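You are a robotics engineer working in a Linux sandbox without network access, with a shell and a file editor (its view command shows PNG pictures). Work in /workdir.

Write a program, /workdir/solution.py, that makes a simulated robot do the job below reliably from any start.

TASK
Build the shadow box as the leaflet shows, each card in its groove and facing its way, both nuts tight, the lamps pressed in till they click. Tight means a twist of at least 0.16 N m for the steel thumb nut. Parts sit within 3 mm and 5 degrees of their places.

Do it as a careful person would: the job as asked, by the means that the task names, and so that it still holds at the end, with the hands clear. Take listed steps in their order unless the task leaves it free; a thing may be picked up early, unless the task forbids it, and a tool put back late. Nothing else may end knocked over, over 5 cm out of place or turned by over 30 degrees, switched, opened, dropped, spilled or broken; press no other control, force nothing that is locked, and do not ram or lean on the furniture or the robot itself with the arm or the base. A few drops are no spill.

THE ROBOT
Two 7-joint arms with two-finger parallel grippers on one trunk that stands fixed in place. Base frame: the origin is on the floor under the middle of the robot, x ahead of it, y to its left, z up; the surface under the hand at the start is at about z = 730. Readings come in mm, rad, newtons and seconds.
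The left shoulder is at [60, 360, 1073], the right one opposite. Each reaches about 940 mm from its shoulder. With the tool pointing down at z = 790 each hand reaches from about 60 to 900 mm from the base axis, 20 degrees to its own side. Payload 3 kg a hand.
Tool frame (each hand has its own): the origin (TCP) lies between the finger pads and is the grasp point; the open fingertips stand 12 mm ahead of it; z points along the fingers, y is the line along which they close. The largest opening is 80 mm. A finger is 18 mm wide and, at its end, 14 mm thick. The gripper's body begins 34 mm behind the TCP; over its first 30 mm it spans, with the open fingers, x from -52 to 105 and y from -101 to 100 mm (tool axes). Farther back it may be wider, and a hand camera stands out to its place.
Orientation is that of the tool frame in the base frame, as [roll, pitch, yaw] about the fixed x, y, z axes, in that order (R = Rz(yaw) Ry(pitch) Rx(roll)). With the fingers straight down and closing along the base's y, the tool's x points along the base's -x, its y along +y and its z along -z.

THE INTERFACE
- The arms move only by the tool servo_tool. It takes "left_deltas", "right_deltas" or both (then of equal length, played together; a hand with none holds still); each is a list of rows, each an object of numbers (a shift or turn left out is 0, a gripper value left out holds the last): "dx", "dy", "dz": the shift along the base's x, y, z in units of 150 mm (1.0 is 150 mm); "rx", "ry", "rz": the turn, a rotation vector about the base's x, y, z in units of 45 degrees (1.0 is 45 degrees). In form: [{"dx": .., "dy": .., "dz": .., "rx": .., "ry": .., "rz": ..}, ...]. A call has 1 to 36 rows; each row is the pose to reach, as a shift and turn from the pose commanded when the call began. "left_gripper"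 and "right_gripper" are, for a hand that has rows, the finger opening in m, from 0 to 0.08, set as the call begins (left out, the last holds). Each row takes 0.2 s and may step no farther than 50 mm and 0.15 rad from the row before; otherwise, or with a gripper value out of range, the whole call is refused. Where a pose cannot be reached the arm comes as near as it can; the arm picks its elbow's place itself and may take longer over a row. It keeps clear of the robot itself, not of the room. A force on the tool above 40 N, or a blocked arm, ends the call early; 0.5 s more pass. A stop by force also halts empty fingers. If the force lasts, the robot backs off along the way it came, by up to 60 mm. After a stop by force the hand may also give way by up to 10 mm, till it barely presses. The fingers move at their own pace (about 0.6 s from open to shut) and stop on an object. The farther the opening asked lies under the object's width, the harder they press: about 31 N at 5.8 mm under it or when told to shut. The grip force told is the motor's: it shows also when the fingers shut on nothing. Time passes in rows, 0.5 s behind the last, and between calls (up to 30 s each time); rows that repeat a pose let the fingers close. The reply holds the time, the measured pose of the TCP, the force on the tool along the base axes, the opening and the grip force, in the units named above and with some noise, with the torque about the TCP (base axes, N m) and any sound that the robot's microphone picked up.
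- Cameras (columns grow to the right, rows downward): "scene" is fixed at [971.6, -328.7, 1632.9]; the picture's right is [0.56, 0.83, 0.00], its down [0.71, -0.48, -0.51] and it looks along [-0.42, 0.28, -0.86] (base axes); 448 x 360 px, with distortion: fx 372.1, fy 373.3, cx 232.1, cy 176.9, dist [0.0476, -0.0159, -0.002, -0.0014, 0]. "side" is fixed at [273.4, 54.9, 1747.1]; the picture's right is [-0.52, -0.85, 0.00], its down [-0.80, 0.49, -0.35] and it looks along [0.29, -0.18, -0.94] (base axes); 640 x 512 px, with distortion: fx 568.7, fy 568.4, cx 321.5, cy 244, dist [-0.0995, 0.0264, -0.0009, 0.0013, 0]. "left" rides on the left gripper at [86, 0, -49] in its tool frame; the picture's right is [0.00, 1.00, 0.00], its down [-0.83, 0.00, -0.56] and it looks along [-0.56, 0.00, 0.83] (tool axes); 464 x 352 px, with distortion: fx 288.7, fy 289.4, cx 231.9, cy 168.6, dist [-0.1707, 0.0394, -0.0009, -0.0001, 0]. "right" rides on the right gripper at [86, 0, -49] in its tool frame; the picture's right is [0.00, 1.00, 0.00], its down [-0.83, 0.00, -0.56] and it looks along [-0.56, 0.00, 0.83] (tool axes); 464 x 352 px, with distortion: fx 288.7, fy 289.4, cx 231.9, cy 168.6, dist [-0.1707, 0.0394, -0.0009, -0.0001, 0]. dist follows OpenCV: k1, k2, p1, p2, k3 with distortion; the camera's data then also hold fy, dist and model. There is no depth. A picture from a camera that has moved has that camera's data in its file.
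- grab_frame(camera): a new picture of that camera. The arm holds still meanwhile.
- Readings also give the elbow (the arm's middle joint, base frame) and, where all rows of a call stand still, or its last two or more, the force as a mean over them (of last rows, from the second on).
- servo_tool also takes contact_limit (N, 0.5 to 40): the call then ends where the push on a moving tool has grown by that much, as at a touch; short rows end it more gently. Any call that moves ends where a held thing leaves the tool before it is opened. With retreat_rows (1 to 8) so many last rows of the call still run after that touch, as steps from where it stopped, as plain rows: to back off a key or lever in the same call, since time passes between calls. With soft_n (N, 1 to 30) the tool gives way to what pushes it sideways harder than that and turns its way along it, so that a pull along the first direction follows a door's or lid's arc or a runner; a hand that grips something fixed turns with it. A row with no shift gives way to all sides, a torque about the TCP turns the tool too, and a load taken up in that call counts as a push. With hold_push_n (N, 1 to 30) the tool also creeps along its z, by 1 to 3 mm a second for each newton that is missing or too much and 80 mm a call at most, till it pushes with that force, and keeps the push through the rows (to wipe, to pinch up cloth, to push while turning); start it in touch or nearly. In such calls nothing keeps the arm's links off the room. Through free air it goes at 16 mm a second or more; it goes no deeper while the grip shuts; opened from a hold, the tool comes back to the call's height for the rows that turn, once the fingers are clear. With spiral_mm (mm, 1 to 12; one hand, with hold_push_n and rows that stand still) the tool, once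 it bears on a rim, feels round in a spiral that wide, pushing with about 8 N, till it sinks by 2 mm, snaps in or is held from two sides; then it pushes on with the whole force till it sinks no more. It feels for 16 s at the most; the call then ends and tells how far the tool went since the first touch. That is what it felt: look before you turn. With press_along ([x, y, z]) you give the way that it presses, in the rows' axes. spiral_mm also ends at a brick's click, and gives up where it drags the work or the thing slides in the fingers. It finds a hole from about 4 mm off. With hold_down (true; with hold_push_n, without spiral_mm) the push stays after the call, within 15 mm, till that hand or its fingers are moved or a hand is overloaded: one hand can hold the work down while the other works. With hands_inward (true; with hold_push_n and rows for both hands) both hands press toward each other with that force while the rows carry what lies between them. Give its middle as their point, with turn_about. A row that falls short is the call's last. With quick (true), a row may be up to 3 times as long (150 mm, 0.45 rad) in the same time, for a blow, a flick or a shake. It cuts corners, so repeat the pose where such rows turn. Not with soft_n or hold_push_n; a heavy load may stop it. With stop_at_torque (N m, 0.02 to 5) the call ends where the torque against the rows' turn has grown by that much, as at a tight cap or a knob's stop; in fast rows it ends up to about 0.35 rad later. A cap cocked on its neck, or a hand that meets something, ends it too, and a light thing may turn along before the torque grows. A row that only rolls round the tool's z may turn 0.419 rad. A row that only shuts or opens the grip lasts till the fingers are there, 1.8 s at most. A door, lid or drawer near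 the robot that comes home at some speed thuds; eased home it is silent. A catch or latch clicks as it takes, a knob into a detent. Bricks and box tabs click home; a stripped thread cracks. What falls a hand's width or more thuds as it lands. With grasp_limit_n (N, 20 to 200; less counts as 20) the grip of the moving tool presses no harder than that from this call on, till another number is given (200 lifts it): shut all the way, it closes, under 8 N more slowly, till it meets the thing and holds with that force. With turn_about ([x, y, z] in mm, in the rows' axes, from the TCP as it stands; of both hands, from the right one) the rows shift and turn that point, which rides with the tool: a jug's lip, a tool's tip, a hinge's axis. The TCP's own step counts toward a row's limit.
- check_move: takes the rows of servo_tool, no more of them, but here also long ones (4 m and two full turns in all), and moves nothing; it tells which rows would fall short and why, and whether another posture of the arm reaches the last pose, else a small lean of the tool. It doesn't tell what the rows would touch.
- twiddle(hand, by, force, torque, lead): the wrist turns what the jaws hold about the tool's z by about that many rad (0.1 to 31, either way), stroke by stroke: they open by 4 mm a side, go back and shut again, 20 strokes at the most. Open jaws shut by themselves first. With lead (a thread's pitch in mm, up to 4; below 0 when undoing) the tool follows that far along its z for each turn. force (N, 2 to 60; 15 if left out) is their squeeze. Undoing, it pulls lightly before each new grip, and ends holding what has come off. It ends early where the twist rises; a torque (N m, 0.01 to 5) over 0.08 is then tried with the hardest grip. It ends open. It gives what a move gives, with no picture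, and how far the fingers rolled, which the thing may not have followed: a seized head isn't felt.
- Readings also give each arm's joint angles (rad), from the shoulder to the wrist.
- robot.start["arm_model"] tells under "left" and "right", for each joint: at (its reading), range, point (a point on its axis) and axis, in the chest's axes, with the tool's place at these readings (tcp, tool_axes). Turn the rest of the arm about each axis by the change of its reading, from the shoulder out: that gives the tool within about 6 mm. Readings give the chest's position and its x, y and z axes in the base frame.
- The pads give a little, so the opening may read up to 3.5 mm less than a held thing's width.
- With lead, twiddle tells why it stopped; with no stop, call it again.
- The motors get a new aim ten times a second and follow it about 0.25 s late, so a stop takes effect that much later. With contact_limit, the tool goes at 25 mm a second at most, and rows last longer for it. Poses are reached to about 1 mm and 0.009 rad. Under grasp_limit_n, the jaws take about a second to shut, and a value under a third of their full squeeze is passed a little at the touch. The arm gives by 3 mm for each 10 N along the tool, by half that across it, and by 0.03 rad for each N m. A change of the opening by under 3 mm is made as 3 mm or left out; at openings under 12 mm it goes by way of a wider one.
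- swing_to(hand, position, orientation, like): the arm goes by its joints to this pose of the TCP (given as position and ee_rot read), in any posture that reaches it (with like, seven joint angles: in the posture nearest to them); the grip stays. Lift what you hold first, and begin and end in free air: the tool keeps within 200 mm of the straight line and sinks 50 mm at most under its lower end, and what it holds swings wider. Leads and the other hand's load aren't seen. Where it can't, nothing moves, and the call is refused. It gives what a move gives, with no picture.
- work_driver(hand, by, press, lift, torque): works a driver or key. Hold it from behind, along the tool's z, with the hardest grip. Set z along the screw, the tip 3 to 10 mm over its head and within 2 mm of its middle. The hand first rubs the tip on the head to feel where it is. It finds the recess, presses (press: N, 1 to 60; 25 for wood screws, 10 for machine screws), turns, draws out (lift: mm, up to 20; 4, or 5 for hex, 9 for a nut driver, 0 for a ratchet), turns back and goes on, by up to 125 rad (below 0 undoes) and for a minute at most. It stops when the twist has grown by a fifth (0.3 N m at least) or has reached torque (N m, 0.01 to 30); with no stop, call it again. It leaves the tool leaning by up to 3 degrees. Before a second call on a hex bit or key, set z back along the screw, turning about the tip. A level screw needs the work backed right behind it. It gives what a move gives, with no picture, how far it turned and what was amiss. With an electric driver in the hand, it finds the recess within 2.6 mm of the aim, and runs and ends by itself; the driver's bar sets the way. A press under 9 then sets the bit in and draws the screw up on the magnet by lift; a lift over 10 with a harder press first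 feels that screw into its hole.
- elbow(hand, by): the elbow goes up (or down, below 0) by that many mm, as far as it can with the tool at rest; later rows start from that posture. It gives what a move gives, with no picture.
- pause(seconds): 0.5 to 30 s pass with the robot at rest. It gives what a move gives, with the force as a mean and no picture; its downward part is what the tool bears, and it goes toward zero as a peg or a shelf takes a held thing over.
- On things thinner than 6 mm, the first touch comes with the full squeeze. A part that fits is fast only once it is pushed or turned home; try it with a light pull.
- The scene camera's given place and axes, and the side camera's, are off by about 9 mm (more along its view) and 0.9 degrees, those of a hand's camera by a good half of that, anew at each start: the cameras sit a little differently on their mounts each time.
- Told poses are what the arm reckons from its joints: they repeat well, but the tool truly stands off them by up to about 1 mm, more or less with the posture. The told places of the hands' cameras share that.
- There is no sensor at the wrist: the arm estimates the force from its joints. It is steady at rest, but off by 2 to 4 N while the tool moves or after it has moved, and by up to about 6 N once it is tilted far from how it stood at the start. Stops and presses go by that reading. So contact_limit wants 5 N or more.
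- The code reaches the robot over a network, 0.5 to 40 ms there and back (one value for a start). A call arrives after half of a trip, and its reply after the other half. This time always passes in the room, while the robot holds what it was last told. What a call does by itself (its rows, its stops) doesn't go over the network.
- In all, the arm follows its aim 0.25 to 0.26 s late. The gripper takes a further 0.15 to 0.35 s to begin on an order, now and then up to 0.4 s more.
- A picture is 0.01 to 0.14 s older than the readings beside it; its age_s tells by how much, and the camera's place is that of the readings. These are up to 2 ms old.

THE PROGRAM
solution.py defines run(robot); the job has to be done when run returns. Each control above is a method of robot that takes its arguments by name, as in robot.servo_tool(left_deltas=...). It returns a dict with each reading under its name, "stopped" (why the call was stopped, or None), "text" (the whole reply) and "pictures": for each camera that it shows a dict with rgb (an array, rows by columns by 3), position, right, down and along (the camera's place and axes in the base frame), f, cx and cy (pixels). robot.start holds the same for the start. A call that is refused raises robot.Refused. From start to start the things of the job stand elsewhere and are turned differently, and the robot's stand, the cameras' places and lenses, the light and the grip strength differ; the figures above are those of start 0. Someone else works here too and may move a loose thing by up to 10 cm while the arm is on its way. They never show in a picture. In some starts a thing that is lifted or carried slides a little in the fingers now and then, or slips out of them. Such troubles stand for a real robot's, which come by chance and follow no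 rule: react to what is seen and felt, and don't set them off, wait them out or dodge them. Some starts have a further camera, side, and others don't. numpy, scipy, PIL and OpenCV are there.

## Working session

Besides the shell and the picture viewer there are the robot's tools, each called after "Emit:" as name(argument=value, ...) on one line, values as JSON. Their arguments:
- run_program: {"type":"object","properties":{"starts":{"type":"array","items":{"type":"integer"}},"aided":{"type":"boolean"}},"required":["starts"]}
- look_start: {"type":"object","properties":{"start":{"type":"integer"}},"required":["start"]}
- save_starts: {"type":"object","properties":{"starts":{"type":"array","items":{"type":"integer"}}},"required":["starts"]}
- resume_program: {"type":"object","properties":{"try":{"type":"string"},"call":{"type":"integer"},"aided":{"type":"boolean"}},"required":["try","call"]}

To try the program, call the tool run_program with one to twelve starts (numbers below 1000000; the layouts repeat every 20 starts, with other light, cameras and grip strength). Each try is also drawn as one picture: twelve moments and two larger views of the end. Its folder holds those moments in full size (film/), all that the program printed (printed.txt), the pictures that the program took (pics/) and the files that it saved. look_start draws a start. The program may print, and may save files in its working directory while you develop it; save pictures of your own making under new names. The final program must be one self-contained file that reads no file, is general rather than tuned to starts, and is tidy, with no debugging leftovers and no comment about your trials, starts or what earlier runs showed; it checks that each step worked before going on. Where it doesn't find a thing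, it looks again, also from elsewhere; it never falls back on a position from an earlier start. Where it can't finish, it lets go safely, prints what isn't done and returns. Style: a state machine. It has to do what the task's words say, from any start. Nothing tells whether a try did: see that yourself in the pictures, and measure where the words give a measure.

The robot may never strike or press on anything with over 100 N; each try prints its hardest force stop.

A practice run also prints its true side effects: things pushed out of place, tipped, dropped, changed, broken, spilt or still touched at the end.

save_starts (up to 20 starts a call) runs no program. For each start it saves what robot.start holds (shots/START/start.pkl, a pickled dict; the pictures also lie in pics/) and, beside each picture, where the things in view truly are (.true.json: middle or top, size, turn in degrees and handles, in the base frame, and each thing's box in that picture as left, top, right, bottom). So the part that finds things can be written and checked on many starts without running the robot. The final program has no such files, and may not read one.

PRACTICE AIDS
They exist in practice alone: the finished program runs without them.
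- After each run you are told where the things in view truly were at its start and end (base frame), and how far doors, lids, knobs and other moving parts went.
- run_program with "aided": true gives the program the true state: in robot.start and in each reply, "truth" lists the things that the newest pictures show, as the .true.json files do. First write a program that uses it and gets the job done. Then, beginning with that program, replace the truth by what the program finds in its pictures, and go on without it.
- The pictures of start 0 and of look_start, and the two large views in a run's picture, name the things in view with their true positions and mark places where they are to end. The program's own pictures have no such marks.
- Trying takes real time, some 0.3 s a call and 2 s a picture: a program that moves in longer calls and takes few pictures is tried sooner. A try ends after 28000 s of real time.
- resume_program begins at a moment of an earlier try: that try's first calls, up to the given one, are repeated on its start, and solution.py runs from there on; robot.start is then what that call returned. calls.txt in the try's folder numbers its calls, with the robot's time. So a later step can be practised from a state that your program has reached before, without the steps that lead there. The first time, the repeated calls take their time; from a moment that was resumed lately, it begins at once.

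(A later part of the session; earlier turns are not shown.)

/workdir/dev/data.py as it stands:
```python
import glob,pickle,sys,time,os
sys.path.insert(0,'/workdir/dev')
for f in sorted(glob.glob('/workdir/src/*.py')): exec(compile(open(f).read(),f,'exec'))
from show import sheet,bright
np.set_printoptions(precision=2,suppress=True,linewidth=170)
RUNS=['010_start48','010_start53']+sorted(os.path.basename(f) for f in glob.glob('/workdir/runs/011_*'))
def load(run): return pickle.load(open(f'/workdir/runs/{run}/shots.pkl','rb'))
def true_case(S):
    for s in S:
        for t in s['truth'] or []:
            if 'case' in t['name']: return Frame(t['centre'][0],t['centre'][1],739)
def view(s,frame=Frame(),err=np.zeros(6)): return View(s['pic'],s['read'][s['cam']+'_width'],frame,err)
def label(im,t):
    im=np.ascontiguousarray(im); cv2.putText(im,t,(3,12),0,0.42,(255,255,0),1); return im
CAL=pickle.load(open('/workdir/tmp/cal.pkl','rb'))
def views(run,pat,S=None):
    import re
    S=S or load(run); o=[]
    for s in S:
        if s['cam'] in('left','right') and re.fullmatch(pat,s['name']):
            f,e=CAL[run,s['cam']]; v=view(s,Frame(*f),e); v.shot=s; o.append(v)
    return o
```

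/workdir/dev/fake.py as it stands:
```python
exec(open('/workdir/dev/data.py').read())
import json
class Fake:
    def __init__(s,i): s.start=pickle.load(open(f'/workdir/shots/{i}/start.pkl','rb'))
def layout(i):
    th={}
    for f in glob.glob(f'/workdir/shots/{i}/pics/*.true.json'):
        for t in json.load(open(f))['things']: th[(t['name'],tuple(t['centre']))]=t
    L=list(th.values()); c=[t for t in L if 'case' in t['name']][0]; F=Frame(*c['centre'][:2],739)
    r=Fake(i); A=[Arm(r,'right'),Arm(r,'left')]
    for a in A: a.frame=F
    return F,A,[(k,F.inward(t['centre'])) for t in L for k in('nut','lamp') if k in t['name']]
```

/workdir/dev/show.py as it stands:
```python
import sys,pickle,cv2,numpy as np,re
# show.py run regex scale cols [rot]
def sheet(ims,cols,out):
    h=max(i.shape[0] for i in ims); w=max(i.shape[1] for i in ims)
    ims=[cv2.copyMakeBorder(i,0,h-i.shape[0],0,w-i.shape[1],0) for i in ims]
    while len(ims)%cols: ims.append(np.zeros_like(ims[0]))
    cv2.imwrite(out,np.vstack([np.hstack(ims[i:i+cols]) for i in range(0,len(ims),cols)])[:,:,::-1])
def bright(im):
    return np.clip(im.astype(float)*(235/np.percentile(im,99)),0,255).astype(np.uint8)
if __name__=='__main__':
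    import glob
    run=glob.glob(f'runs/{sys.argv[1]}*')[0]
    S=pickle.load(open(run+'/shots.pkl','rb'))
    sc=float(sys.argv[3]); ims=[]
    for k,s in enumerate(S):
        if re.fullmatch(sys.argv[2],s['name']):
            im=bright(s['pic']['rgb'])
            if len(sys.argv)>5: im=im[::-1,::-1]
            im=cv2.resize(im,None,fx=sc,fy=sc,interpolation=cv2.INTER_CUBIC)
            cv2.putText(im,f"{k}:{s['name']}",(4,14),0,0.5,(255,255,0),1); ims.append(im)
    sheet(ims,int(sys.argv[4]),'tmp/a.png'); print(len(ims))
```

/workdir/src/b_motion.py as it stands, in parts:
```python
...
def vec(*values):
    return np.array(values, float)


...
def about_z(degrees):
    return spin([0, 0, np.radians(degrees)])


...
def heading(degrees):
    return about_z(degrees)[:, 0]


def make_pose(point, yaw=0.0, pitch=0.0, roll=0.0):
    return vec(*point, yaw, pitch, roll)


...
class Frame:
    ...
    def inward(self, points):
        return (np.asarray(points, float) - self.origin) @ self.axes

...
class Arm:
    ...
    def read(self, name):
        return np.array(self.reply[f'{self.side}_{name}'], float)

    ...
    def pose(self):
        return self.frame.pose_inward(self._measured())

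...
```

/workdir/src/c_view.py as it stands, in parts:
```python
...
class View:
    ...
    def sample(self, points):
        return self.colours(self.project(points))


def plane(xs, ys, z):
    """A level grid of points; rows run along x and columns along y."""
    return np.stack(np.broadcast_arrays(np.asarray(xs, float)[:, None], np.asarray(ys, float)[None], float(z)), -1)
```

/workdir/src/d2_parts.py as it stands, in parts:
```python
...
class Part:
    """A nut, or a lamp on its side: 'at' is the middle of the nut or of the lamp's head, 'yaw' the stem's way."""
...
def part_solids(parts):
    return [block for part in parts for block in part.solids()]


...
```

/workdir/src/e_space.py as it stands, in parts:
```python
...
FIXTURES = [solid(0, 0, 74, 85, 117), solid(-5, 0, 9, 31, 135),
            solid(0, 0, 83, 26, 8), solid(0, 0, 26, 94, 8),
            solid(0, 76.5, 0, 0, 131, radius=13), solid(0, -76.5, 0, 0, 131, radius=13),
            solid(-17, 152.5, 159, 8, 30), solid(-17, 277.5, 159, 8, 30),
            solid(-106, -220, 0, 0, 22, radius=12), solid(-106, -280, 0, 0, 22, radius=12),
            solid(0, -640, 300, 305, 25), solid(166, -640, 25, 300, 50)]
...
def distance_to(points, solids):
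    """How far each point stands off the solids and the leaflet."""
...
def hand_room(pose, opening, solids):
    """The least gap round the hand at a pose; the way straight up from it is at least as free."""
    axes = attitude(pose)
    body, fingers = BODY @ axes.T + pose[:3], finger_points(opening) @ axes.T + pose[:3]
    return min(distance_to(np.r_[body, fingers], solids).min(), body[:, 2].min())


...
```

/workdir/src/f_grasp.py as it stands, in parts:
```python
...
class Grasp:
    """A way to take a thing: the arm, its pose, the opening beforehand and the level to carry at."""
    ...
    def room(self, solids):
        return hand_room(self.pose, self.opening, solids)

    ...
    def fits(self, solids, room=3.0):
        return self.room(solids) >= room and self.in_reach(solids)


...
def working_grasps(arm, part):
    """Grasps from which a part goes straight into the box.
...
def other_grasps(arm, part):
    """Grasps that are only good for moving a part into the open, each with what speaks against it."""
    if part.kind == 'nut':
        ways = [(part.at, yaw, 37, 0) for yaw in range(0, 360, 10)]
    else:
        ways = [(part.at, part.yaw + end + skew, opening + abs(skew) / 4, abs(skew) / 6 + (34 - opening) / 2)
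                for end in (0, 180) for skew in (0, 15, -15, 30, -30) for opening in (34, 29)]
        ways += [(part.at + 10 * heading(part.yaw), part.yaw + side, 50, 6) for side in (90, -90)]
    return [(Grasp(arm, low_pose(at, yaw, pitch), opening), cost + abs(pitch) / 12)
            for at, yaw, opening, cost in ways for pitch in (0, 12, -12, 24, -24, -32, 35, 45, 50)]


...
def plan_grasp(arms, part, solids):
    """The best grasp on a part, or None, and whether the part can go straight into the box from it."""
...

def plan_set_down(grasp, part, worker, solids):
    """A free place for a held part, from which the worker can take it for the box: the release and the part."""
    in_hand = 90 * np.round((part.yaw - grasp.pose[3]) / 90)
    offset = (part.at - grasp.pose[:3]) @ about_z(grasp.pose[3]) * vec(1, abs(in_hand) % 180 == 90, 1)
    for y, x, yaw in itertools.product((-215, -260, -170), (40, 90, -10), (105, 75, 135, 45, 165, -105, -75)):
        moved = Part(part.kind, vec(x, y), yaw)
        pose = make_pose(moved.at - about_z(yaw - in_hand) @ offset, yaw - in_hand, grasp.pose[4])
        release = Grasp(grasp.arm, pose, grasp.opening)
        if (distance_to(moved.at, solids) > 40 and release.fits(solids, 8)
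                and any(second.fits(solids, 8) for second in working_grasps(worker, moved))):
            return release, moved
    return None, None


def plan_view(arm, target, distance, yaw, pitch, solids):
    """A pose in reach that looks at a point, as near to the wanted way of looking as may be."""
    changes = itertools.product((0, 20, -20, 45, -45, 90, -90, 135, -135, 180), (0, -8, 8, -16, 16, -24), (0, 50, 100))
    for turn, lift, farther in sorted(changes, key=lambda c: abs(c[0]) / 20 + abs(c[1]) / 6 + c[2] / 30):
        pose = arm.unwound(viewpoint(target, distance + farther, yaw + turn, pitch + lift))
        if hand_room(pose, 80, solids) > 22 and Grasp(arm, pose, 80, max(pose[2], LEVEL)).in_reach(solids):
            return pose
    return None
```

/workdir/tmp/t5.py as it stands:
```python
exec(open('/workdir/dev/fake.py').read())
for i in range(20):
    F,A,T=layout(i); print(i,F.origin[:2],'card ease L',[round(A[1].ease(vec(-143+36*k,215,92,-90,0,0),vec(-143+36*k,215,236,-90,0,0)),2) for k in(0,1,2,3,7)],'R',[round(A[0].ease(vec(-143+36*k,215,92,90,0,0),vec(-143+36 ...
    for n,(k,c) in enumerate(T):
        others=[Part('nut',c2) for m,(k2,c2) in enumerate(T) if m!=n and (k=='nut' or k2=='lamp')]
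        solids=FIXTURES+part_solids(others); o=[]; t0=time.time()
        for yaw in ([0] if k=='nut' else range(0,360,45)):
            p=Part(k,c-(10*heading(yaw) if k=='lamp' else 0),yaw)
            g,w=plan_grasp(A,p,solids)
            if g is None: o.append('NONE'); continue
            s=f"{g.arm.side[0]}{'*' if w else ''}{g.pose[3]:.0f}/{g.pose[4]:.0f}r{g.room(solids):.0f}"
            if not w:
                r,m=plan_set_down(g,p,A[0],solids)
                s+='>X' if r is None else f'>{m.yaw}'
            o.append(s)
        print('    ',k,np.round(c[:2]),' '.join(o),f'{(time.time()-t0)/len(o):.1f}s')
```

```bash
cd /workdir && sed -i "s/'card ease L'.*\$/'')/" tmp/t5.py && time python3 tmp/t5.py
```

```text
0 [638. -55.] 
     nut [-130. -273.] r*-10/0r10 0.1s
     lamp [109. -60.] NONE NONE NONE NONE NONE NONE NONE NONE 0.5s
     nut [-139.  -10.] r*10/0r11 0.1s
     lamp [-166. -215.] r0/0r23>105 r45/0r26>105 r90/0r14>105 r135/0r14>105 r180/0r23>105 r45/0r13>105 r-90/0r14>105 r*135/45r11 0.2s
1 [488. -55.] 
     nut [-164. -230.] r0/24r14>105 0.6s
     lamp [-119. -103.] r165/12r17>105 r60/0r12>105 r*-90/45r8 r165/35r16>165 r165/35r13>165 r60/-32r9>X r-90/35r13>165 r150/45r11>105 0.3s
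     nut [-109.   -4.] r180/45r5>105 0.5s
     lamp [-121. -247.] r90/12r7>105 NONE r-75/24r5>105 r105/-12r9>105 r90/12r7>105 r60/12r7>105 r60/12r7>105 NONE 0.3s
2 [438.  -5.] 
     nut [-164. -205.] r0/24r14>105 0.7s
     lamp [-155. -285.] r180/-32r7>X r45/35r6>165 r180/-24r8>75 r-15/24r6>105 r180/-24r8>135 r210/-24r11>135 r90/45r5>105 r-30/35r6>165 0.4s
     nut [-170.   68.] r*130/0r18 0.1s
     lamp [ -83. -261.] NONE r45/12r5>105 l-180/0r2>105 r165/-12r3>105 r180/-12r10>105 r225/-12r2>105 r90/12r6>105 NONE 0.3s
3 [538. -55.] 
     nut [-169. -158.] r*70/0r26 0.1s
     lamp [ -53. -244.] r90/0r9>105 r60/0r10>105 r75/0r11>105 r45/0r7>105 r195/0r12>105 r45/0r14>105 r-90/0r11>105 r-60/0r13>105 0.3s
     nut [-159.  -44.] r*30/0r24 0.1s
     lamp [ -68. -281.] r15/0r9>105 r15/0r7>105 r-60/0r8>105 r120/0r9>105 r210/-32r2>135 r45/0r5>105 r60/0r6>105 r45/0r5>105 0.3s
4 [538.  -5.] 
     nut [-124.  -40.] r30/-24r17>135 0.5s
     lamp [-101.    9.] r*180/45r7 r195/50r5>X r180/50r5>X NONE NONE NONE r180/50r5>X r150/50r5>X 0.4s
     nut [ -49. -186.] r*70/0r26 0.1s
     lamp [-169. -256.] r0/12r20>105 r45/12r17>105 r90/12r16>105 r135/0r15>105 r180/0r23>105 r45/0r14>105 r-90/0r14>105 r-45/12r18>105 0.3s
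5 [538.  45.] 
     nut [-131. -101.] r*60/0r13 0.1s
     lamp [145. -43.] NONE NONE NONE NONE NONE NONE NONE NONE 0.5s
     nut [-170. -204.] r*80/0r14 0.1s
     lamp [ -68. -140.] r180/35r9>105 r45/0r14>105 r*-90/45r10 r-60/35r11>105 r195/45r11>X r45/-12r8>135 r90/-24r15>X r105/-24r16>X 0.3s
6 [488.  -5.] 
     nut [-142. -215.] r0/12r16>105 0.6s
     lamp [-108.   57.] r195/50r3>X r210/50r3>X NONE NONE NONE NONE NONE r120/35r3>105 0.5s
     nut [ 117. -101.] NONE 1.0s
     lamp [ -60. -222.] r0/0r18>105 r210/0r8>105 r120/0r12>105 r135/0r19>105 r*0/45r10 r45/0r19>105 r0/0r23>105 r-30/0r10>105 0.2s
7 [538.  -5.] 
     nut [-118.   30.] r180/45r11>105 0.5s
     lamp [-113. -188.] r165/0r4>105 NONE NONE r-60/0r2>105 NONE r60/0r13>105 r75/0r11>105 NONE 0.4s
     nut [-151. -252.] r*90/0r11 0.1s
     lamp [-154. -201.] r0/0r26>105 r45/0r14>105 r90/0r5>105 r165/0r6>105 r180/0r10>105 r195/0r12>105 r-0/0r22>105 r*135/45r6 0.2s
8 [438.  95.] 
     nut [-107. -104.] r80/-12r10>105 0.5s
     lamp [ -44. -132.] r90/-24r19>75 r45/-12r10>105 r*-90/45r11 r105/-12r10>105 r90/-24r19>105 r75/-32r9>X r90/-32r9>X r105/-24r8>X 0.3s
     nut [-158.    4.] r*30/0r13 0.1s
     lamp [-138. -261.] r0/12r15>105 r15/12r12>105 r180/-12r9>105 r150/-12r9>105 r165/-12r3>105 NONE r90/12r6>105 r*135/45r9 0.2s
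9 [538.  45.] 
     nut [-113. -120.] r*10/0r10 0.1s
     lamp [-169.   94.] r*180/45r11 r45/0r15>105 r105/12r12>105 r-45/0r18>105 r0/0r8>105 r45/-32r9>X r270/-24r10>135 r-45/12r10>105 0.2s
     nut [  63. -121.] r90/-32r9>105 0.5s
     lamp [-158. -139.] r*180/45r11 r45/0r26>105 r*-90/45r11 r150/12r15>105 r180/0r26>105 r45/0r26>105 r90/0r14>105 r*135/45r11 0.2s
10 [488. -55.] 
     nut [-110.  -84.] r190/45r7>105 0.5s
     lamp [ -72. -186.] r30/0r17>105 r45/0r22>105 r75/0r11>105 r135/0r5>105 r210/0r11>105 r45/0r26>105 r90/0r22>105 r-45/0r5>105 0.2s
     nut [ -55. -115.] r100/-32r4>105 0.5s
     lamp [-135.   21.] r*180/45r11 r15/0r14>105 r0/0r9>105 r150/45r11>X r180/45r11>X r210/45r11>X r0/0r9>105 r*135/45r10 0.2s
11 [ 488. -105.] 
     nut [131. -53.] NONE 0.9s
     lamp [-161. -195.] r0/24r14>105 r45/24r11>105 r75/24r11>105 r-45/24r14>105 r180/-12r17>105 r45/24r11>105 r75/24r18>105 r-45/24r14>105 0.3s
     nut [-117.   83.] r200/45r6>105 0.5s
     lamp [ -64. -188.] r30/0r22>105 r45/0r23>105 r75/0r11>105 r135/0r11>105 r210/0r10>105 r45/0r27>105 r90/0r20>105 r-45/0r8>105 0.2s
12 [538.  -5.] 
     nut [ -46. -221.] r*60/0r14 0.0s
     lamp [-164.  -86.] r*180/45r11 r45/0r24>105 r*-90/45r11 r150/0r12>105 r0/0r13>105 r45/0r8>105 r75/-24r12>X r*135/45r7 0.2s
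     nut [-110. -138.] r*80/0r12 0.0s
     lamp [-169.  -30.] r*180/45r11 r45/0r8>105 r120/45r11>X r135/24r9>105 r-0/0r13>105 r30/0r17>105 r120/45r11>105 r*135/45r11 0.2s
13 [538.  -5.] 
     nut [-166. -203.] r*70/0r14 0.0s
     lamp [ -75. -226.] r-15/0r11>105 r135/0r7>105 r180/0r14>105 r135/0r14>105 r*-0/45r6 r210/0r13>105 r0/0r14>105 r-15/0r7>105 0.2s
     nut [133.  95.] NONE 0.8s
     lamp [105. -58.] NONE NONE NONE NONE NONE NONE NONE NONE 0.4s
14 [488. -55.] 
     nut [ -59. -135.] r40/-12r10>105 0.4s
     lamp [-102.  -56.] r*180/45r8 r195/50r5>X r180/50r5>X NONE r180/50r2>X NONE r180/50r5>X r165/50r5>X 0.3s
     nut [-169.  -35.] r*40/0r14 0.0s
     lamp [ -45. -294.] r-0/0r10>105 r60/0r10>105 r90/0r14>105 r120/0r10>105 r180/0r10>105 r45/0r11>105 r*90/45r11 r-45/0r11>105 0.2s
15 [588.  95.] 
     nut [-165. -128.] r*90/0r13 0.1s
     lamp [ -45. -267.] r0/0r23>105 r45/0r20>105 r90/0r14>105 r135/0r23>105 r180/0r23>105 r*45/45r11 r-90/0r14>105 r-45/0r14>105 0.2s
     nut [107. -31.] NONE 1.0s
     lamp [-165.    4.] r*180/45r11 r45/0r11>105 r0/0r38>105 r-30/0r13>105 r-0/0r29>105 r30/0r13>105 r-0/0r38>105 r*135/45r11 0.2s
16 [488. -55.] 
     nut [-131.   36.] r*0/0r5 0.1s
     lamp [ -90. -264.] NONE r45/0r5>105 NONE NONE r180/0r5>105 r-105/0r8>105 r75/0r8>105 NONE 0.4s
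     nut [135. -58.] NONE 0.9s
     lamp [-158.  -30.] r*180/45r11 r45/-12r19>105 r0/0r32>105 r135/45r11>X r-0/0r22>105 r30/-12r24>135 r0/0r32>105 r*135/45r11 0.2s
17 [488.  -5.] 
     nut [-117.  -81.] r60/-12r8>105 0.5s
     lamp [-167. -218.] r0/12r20>105 r45/12r23>105 r90/24r11>105 r135/-24r11>135 r180/-12r20>105 r225/-12r13>105 r90/12r15>105 r-45/24r16>105 0.2s
     nut [140. -42.] NONE 0.9s
     lamp [-172.  -65.] r*180/45r11 r45/0r36>105 r75/-24r13>135 r135/12r10>105 r-0/0r36>105 r45/0r17>105 r240/12r12>105 r*135/45r11 0.2s
18 [488. -55.] 
     nut [-98. -82.] r190/50r4>X 0.6s
     lamp [-166.  -16.] r*180/45r11 r45/0r12>105 r0/0r35>105 r135/24r10>105 r-0/0r30>105 r30/0r14>105 r-0/0r35>105 r*135/45r11 0.2s
     nut [103. -60.] NONE 1.0s
     lamp [-140. -137.] r0/12r20>105 r45/12r25>105 r90/0r32>105 r105/-12r21>105 r180/0r26>105 r45/0r21>105 r90/0r12>105 r*135/45r9 0.2s
19 [588.  -5.] 
     nut [-171.   28.] r*40/0r15 0.1s
     lamp [-141. -165.] r*180/45r11 r45/0r14>105 r90/0r23>105 r135/-24r12>135 r180/0r14>105 r45/0r14>105 r90/0r33>105 r*135/45r10 0.2s
     nut [-142. -285.] r*30/0r11 0.1s
     lamp [-124.  -51.] r*180/45r11 r45/-24r19>135 r0/-12r9>105 r165/45r11>X r180/45r10>X r30/-24r10>165 r0/-12r9>105 r150/35r10>105 0.3s
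real	1m42.831s
user	1m40.448s
sys	0m0.150s
```

```bash
cd /workdir && python3 - <<'E'
p='src/e_space.py'; s=open(p).read()
s=s.replace("body[:, 2].min())\n","body[:, 2].min() + 4)\n")
open(p,'w').write(s)
p='src/f_grasp.py'; s=open(p).read()
s=s.replace('''        ways += [(part.at + 10 * heading(part.yaw), part.yaw + side, 50, 6) for side in (90, -90)]
''','''        ways += [(part.at + 22 * heading(part.yaw), part.yaw + end + skew, 19 + abs(skew) / 4, 4 + abs(skew) / 6)
                 for end in (0, 180) for skew in (0, 15, -15)]
        ways += [(part.at + 10 * heading(part.yaw), part.yaw + side, 50, 6) for side in (90, -90)]
''')
a=s.index('def plan_set_down'); b=s.index('def plan_view')
s=s[:a]+'''def plan_set_down(grasp, part, worker, solids):
    """A free place for a held part, if may be one where the worker can take it for the box.

    Returns the release and the part as it will lie.
    """
    in_hand = 90 * np.round((part.yaw - grasp.pose[3]) / 90)
    offset = (part.at - grasp.pose[:3]) @ about_z(grasp.pose[3])
    found = None, None
    for y, x, turn in itertools.product((-215, -260, -170), (60, 100, 10), (0, -30, 30, -60, 60, 180, 150, -90, 90)):
        moved = Part(part.kind, vec(x, y), 105 + turn)
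        yaw = moved.yaw - in_hand
        release = Grasp(grasp.arm, make_pose(moved.at - about_z(yaw) @ offset, yaw, grasp.pose[4]), grasp.opening)
        if distance_to(moved.at, solids) > 45 and release.fits(solids, 8):
            if any(second.fits(solids, 8) for second in working_grasps(worker, moved)):
                return release, moved
            found = release, moved
    return found


'''+s[b:]
open(p,'w').write(s)
p='dev/fake.py'; s=open(p).read()
s=s.replace("[(k,F.inward(t['centre'])) for","[(k,F.inward(t['centre']),t['yaw']) for")
open(p,'w').write(s)
E
cat > tmp/t5.py <<'E'
exec(open('/workdir/dev/fake.py').read())
for i in range(20):
    F,A,T=layout(i); out=[]
    mk=lambda k,c,yaw: Part(k,c-(10*heading(yaw) if k=='lamp' else 0),yaw if k=='lamp' else 0)
    for n,(k,c,y0) in enumerate(T):
        others=[mk(*t) for m,t in enumerate(T) if m!=n and (k=='nut' or t[0]=='lamp')]
        solids=FIXTURES+part_solids(others); o=[]
        if c[0]>80: continue
        for yaw in ([0] if k=='nut' else (y0,y0+28,y0-28)):
            p=mk(k,c,yaw)
            g,w=plan_grasp(A,p,solids)
            if g is None: o.append('NONE'); continue
            s=f"{g.arm.side[0]}{'*' if w else ''}{g.pose[3]:.0f}/{g.pose[4]:.0f}o{g.opening:.0f}r{g.room(solids):.0f}"
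            if not w:
                r,m=plan_set_down(g,p,A[0],solids)
                s+='>X' if r is None else f'>{m.yaw}'+('' if any(q.fits(solids,8) for q in working_grasps(A[0],m)) else '!')
            o.append(s)
        out.append(f"{k}({c[0]:.0f},{c[1]:.0f}) "+' '.join(o))
    print(i,' | '.join(out))
E
cat > tmp/t7.py <<'E'
exec(open('/workdir/dev/fake.py').read())
for i in (0,11):
  F,A,T=layout(i); print('layout',i)
  for y in (150,135,120,105,-105,-115,-125,-135,-150,-165):
    o=[]
    for x in range(90,160,15):
        s=''
        for p in (Part('nut',vec(x,y)),Part('lamp',vec(x,y),53),Part('lamp',vec(x,y),-53),Part('lamp',vec(x,y),127)):
            g,w=plan_grasp(A[:1],p,FIXTURES); s+='.' if g is None else str(min(9,int(g.room(FIXTURES))))
        o.append(s)
    print(f'{y:5d}',*o)
E
(python3 tmp/t7.py > tmp/o7.txt &) ; time python3 tmp/t5.py; sleep 200; cat tmp/o7.txt
```

```text
0 nut(-130,-273) r*-10/0o37r10 | nut(-139,-10) r*10/0o37r11 | lamp(-166,-215) r58/0o34r12>105 r-94/0o34r14>105 r210/0o34r17>105
1 nut(-164,-230) r150/-24o37r12>45 | lamp(-119,-103) r171/0o34r11>105 r19/0o34r6>105 r158/24o38r11>105 | nut(-109,-4) r170/50o37r8>105 | lamp(-121,-247) l-114/0o50r3>105 r94/24o50r4>105 r-67/12o23r4>105
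2 nut(-164,-205) r0/24o37r14>105 | lamp(-155,-285) r206/-24o38r11>135 r39/24o42r8>105 r193/-24o34r13>135 | nut(-170,68) r*130/0o37r18 | lamp(-83,-261) r-16/12o42r3>105 r177/-12o38r9>105 r91/12o23r7>105
3 nut(-169,-158) r*70/0o37r26 | lamp(-53,-244) r165/0o19r9>135 r13/0o19r14>105 r-73/0o42r9>105 | nut(-159,-44) r*30/0o37r24 | lamp(-68,-281) r130/0o42r10>105 r128/0o34r10>105 r72/0o19r7>105
4 nut(-124,-40) r30/-24o37r13>135 | lamp(-101,9) r178/50o50r6>165 NONE NONE | nut(-49,-186) r*70/0o37r26 | lamp(-169,-256) r129/0o34r17>105 r157/0o34r16>105 r101/12o34r17>105
5 nut(-131,-101) r*60/0o37r13 | nut(-170,-204) r*80/0o37r14 | lamp(-68,-140) r192/24o42r12>105 r190/24o34r10>105 r104/-24o42r16>165
6 nut(-142,-215) r0/12o37r16>105 | lamp(-108,57) r208/50o23r8>285! NONE r210/50o23r8>255! | lamp(-60,-222) r*-46/45o34r5 r162/0o34r23>105 r106/0o34r8>105
7 nut(-118,30) r180/45o37r12>105 | lamp(-113,-188) r59/0o38r12>105 r72/0o42r4>105 r61/0o38r11>105 | nut(-151,-252) r*90/0o37r11 | lamp(-154,-201) r67/0o19r14>135 r-85/0o19r8>105 r219/0o19r17>105
8 nut(-107,-104) r80/-12o37r10>105 | lamp(-44,-132) r106/-32o38r8>15 r-61/45o42r2>285! r93/-32o34r13>15 | nut(-158,4) r*30/0o37r13 | lamp(-138,-261) r102/12o19r7>105 r145/-12o38r9>105 r89/12o23r7>105
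9 nut(-113,-120) r*10/0o37r10 | lamp(-169,94) r102/12o34r15>105 r-50/12o34r12>105 r269/-24o38r10>135 | nut(63,-121) r80/-32o37r12>75 | lamp(-158,-139) r241/0o34r16>105 r89/0o34r16>105 r33/0o34r26>105
10 nut(-110,-84) r190/50o37r9>105 | lamp(-72,-186) r110/0o19r14>105 r138/0o34r5>105 r82/0o34r8>105 | nut(-55,-115) r100/-32o37r4>75 | lamp(-135,21) r206/45o34r15>285! r204/45o42r15>285! r178/45o34r15>285!
11 lamp(-161,-195) r78/24o38r18>105 r-44/24o38r14>105 r65/24o34r16>105 | nut(-117,83) r200/45o37r6>105 | lamp(-64,-188) r205/12o42r14>105 r203/12o34r10>105 r*-33/45o34r12
12 nut(-46,-221) r*60/0o37r14 | lamp(-164,-86) r138/24o34r11>105 r-14/0o34r14>105 r140/12o42r11>105 | nut(-110,-138) r*80/0o37r12 | lamp(-169,-30) r10/0o34r14>105 r38/-12o34r15>135 r-18/0o34r10>105
13 nut(-166,-203) r*70/0o37r14 | lamp(-75,-226) r-15/0o50r10>105 r13/0o50r11>105 r212/0o38r12>105
14 nut(-59,-135) r40/-12o37r10>105 | lamp(-102,-56) l-149/50o42r5>45! r179/50o50r7>165 r198/50o38r9>105 | nut(-169,-35) r*40/0o37r14 | lamp(-45,-294) r97/0o34r15>105 r125/0o34r8>105 r69/0o34r11>105
15 nut(-165,-128) r*90/0o37r13 | lamp(-45,-267) r168/0o34r22>105 r196/0o34r23>105 r140/0o34r22>105 | lamp(-165,4) r38/-12o42r14>135 r6/0o50r36>75 r25/0o38r18>135
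16 nut(-131,36) r*0/0o37r5 | lamp(-90,-264) r57/0o50r7>105 r10/0o38r6>105 r104/0o23r2>105 | lamp(-158,-30) r37/0o38r14>105 r-10/0o50r30>105 r*204/45o34r15
17 nut(-117,-81) r50/-12o37r4>105 | lamp(-167,-218) r161/-12o34r20>105 r189/-12o34r21>105 r-47/24o34r11>105 | lamp(-172,-65) r130/24o34r11>105 r-22/0o34r27>105 r132/12o42r11>105
18 nut(-98,-82) NONE | lamp(-166,-16) r*182/45o34r15 r*210/45o34r7 r*154/45o34r15 | lamp(-140,-137) r90/0o34r12>105 r-77/24o38r17>105 r62/0o34r23>105
19 nut(-171,28) r*40/0o37r15 | lamp(-141,-165) r62/0o34r23>105 r90/0o34r33>105 r34/0o34r14>105 | nut(-142,-285) r*30/0o37r11 | lamp(-124,-51) r50/-24o38r13>135 r3/-12o50r8>105 r37/-12o34r16>105
layout 0
  150 .... .... .... .... ....
  135 .... .... .... .... ....
  120 .... .... .... .... ....
  105 .... .... .... .... ....
 -105 2... .... .... .... ....
 -115 65.. .... .... .... ....
 -125 99.2 4... .... .... ....
 -135 9999 9.99 .... .... ....
 -150 9999 9599 9488 .... 5...
 -165 9999 9999 9999 9799 9...
layout 11
  150 33.. 53.. 2... .... ....
  135 .... .... .... .... ....
  120 .... .... .... .... ....
  105 .... .... .... .... ....
 -105 .... .... .... .... ....
 -115 85.. .... .... .... ....
 -125 9999 4... 2... .... ....
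 -135 9999 9.99 2... .... 6...
 -150 9999 9599 9499 9.66 9...
 -165 9999 9999 9999 9799 9...
real	0m48.759s
user	0m47.085s
sys	0m0.074s
```

```bash
cd /workdir
cat > src/d3_cards.py <<'E'


# ---------------------------------------------------------------- telling the cards apart

# In the order of assembly. A tint holds the logarithms of brightness, red over green and blue over green.
CARD_TINTS = {'blue card': (-0.50, -0.26, 0.55), 'gold card': (0.22, 0.32, -0.66), 'grey card': (0.12, 0.07, 0.11),
              'teal card': (-0.23, -0.83, 0.10), 'green card': (-0.38, -0.56, -0.27), 'red card': (-0.38, 1.22, 0.15),
              'white card': (0.57, 0.11, 0.02), 'pane': (0.62, 0.06, 0.06)}
GROOVES = dict(zip(CARD_TINTS, np.arange(35.0, -64, -14)))
SLOTS, RACK_Y = np.arange(-143.0, 110, 36), 215.0


def band_tints(views, x, y, z):
    """The tints seen along a level band of an upright card; one row for each view that sees it well."""
    points = plane([x], y + np.arange(-52, 53, 4), z)[0] + vec(0, 0, 1) * np.array([-2, 0, 2])[:, None, None]
    rows = []
    for view in views:
        toward = view.position - points[1].mean(0)
        rgb, free = view.sample(points + vec(np.sign(toward[0]), 0, 0))
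        if free.mean() > 0.5 and 0.15 < abs(toward[0]) / toward[2] < 2:
            red, green, blue = np.log(np.median(rgb[free], 0) + 2)
            rows.append([(red + green + blue) / 3, red - green, blue - green])
    return np.array(rows).reshape(-1, 3)
E
cat > tmp/t8.py <<'E'
exec(open('/workdir/dev/data.py').read())
names='red grey white teal gold pane green blue'.split()
A=[]
for r in RUNS:
    vs=views(r,'rack.*')
    T=[band_tints(vs,x,RACK_Y,93) for x in SLOTS]; U=[band_tints(vs,x,RACK_Y,106) for x in SLOTS]
    m=np.array([t.mean(0) for t in T]); off=m.mean(0); m-=off; A.append(m)
    print(r[-2:],[len(t) for t in T],'white',m[2],'pane',m[5],'edge',np.round([np.abs(t-u).sum(1).mean() if len(t)==len(u) else -1 for t,u in zip(T,U)],2))
A=np.array(A)
for n,a,b in zip(names,A.mean(0),A.std(0)): print(n,np.round(a,2),np.round(b,3))
ims=[bright(v.shot['pic']['rgb'])[::-1,::-1] for r in RUNS[:2] for v in views(r,'rack.*')]
sheet(ims,3,'tmp/a.png')
E
python3 tmp/t8.py
```

```text
48 [1, 1, 1, 0, 1, 2, 2, 2] white [nan nan nan] pane [nan nan nan] edge [2.62 0.4  0.49  nan 0.52 0.52 0.46 2.  ]
53 [1, 2, 2, 1, 2, 3, 3, 3] white [0.66 0.08 0.01] pane [0.84 0.04 0.08] edge [-1.    0.4   0.59  1.52  0.82  1.23  0.84  2.1 ]
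42 [1, 2, 2, 1, 1, 3, 3, 3] white [0.64 0.1  0.02] pane [0.88 0.05 0.08] edge [ 2.94  0.47  0.53  1.74 -1.    1.16  0.79  2.09]
45 [1, 2, 2, 1, 1, 3, 3, 3] white [0.61 0.1  0.02] pane [0.79 0.04 0.08] edge [ 2.54  0.41  0.71  1.67 -1.    1.22  1.08  2.13]
47 [2, 2, 2, 1, 2, 3, 3, 3] white [0.59 0.14 0.01] pane [0.74 0.09 0.07] edge [1.3  0.42 0.56 1.73 0.79 1.22 0.85 2.15]
49 [2, 2, 2, 1, 2, 3, 3, 3] white [0.52 0.14 0.02] pane [0.7  0.1  0.07] edge [1.56 0.46 0.62 1.81 0.9  1.38 1.02 2.18]
50 [2, 2, 2, 1, 2, 3, 3, 3] white [0.53 0.14 0.01] pane [0.81 0.09 0.07] edge [1.59 0.41 0.57 1.83 0.86 1.32 0.97 2.25]
51 [1, 2, 2, 1, 1, 3, 3, 3] white [0.59 0.11 0.01] pane [0.94 0.07 0.1 ] edge [ 2.86  0.41  0.66  1.82 -1.    1.36  1.07  2.33]
57 [1, 2, 2, 1, 2, 3, 3, 3] white [0.67 0.12 0.01] pane [0.84 0.07 0.06] edge [-1.    0.4   0.55  1.86  0.81  1.24  0.88  2.3 ]
58 [1, 2, 2, 1, 2, 3, 3, 3] white [0.67 0.08 0.01] pane [0.82 0.04 0.07] edge [3.2  0.27 0.66 1.7  0.88 1.3  0.98 1.97]
60 [1, 2, 2, 1, 2, 3, 3, 3] white [0.58 0.11 0.01] pane [0.83 0.08 0.07] edge [-1.    0.34  0.6   1.69  0.82  1.22  1.05  2.16]
75 [2, 2, 2, 1, 2, 3, 3, 3] white [0.53 0.15 0.01] pane [0.78 0.11 0.08] edge [1.34 0.5  0.58 1.97 0.95 1.4  1.   2.35]
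red [nan nan nan] [nan nan nan]
grey [nan nan nan] [nan nan nan]
white [nan nan nan] [nan nan nan]
teal [nan nan nan] [nan nan nan]
gold [nan nan nan] [nan nan nan]
pane [nan nan nan] [nan nan nan]
green [nan nan nan] [nan nan nan]
blue [nan nan nan] [nan nan nan]/workdir/tmp/t8.py:7: RuntimeWarning: Mean of empty slice.
  m=np.array([t.mean(0) for t in T]); off=m.mean(0); m-=off; A.append(m)
numpy/_core/_methods.py:136: RuntimeWarning: invalid value encountered in divide
  ret = um.true_divide(
/workdir/tmp/t8.py:8: RuntimeWarning: Mean of empty slice.
  print(r[-2:],[len(t) for t in T],'white',m[2],'pane',m[5],'edge',np.round([np.abs(t-u).sum(1).mean() if len(t)==len(u) else -1 for t,u in zip(T,U)],2))
numpy/_core/_methods.py:144: RuntimeWarning: invalid value encountered in scalar divide
  ret = ret.dtype.type(ret / rcount)
```

View /workdir/tmp/a.png

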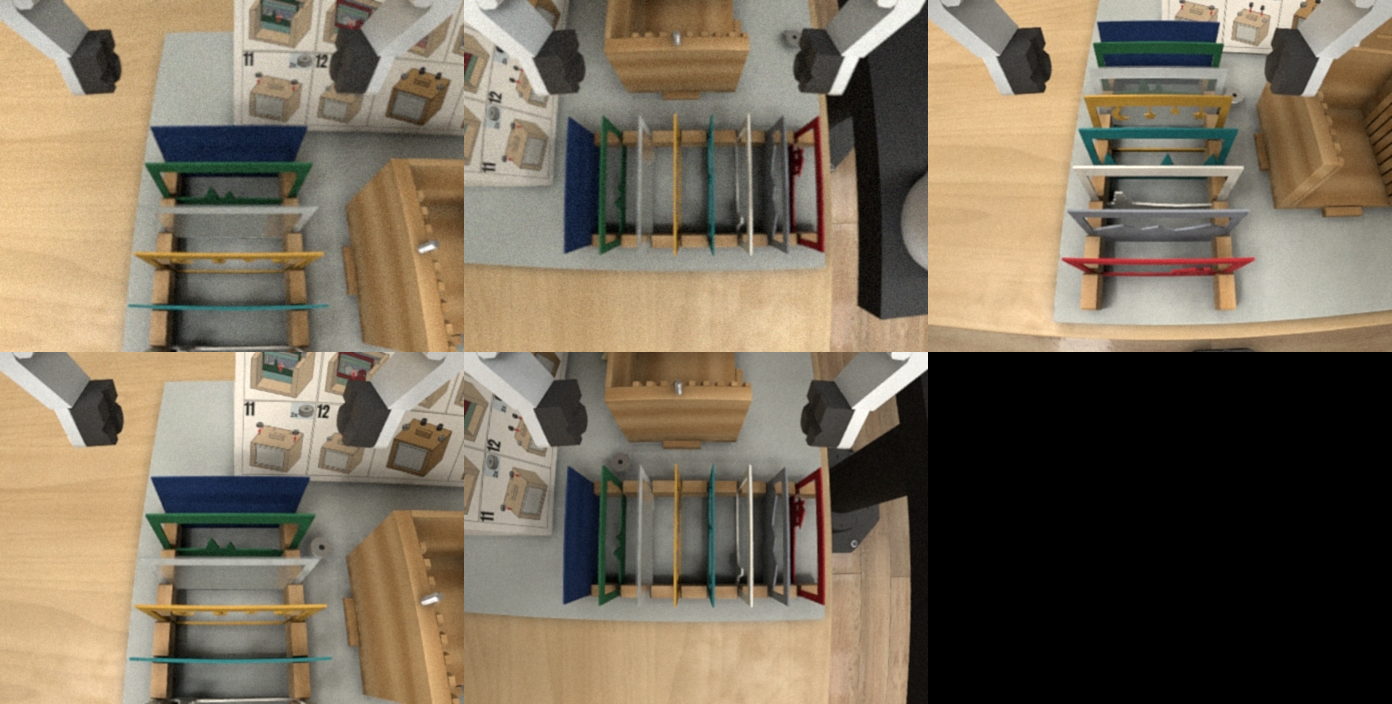

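```bash
cd /workdir && cat > tmp/t8.py <<'E'
exec(open('/workdir/dev/data.py').read())
from scipy.optimize import linear_sum_assignment
names='red grey white teal gold pane green blue'.split()
A=[]
for r in RUNS[1:]:
    vs=views(r,'rack.*')
    T=[band_tints(vs,x,RACK_Y,93) for x in SLOTS]
    m=np.array([t.mean(0) for t in T]); off=m.mean(0); m-=off; A.append(m)
A=np.array(A); M=A.mean(0)
for n,a,b in zip(names,M,A.std(0)): print(n,np.round(a,2),np.round(b,3))
W=vec(0.25,1,1)
for m in A:
    C=(((m[:,None]-M[None])*W)**2).sum(-1); i,j=linear_sum_assignment(C)
    sw=min((C[a,b]+C[b,a]-C[a,a]-C[b,b],a,b) for a in range(8) for b in range(a))
    print((j==np.arange(8)).all(),np.sqrt(C[i,j]).max().round(3),np.round(sw,4))
E
python3 tmp/t8.py
```

```text
red [-0.7   1.46  0.13] [0.24 0.14 0.02]
grey [0.19 0.08 0.11] [0.05 0.03 0.01]
white [0.6  0.11 0.01] [0.05 0.02 0.  ]
teal [-0.26 -1.05  0.11] [0.07 0.05 0.01]
gold [ 0.23  0.34 -0.77] [0.03 0.02 0.03]
pane [0.82 0.07 0.08] [0.06 0.03 0.01]
green [-0.35 -0.67 -0.31] [0.03 0.03 0.01]
blue [-0.52 -0.35  0.64] [0.05 0.02 0.02]
True 0.111 [0.02 5.   2.  ]
True 0.079 [0.02 5.   2.  ]
True 0.078 [0.02 5.   2.  ]
True 0.219 [0.02 5.   2.  ]
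True 0.253 [0.02 5.   2.  ]
True 0.11 [0.02 5.   2.  ]
True 0.168 [0.02 5.   2.  ]
True 0.183 [0.02 5.   2.  ]
True 0.193 [0.02 5.   2.  ]
True 0.029 [0.02 5.   2.  ]
True 0.156 [0.02 5.   2.  ]
```

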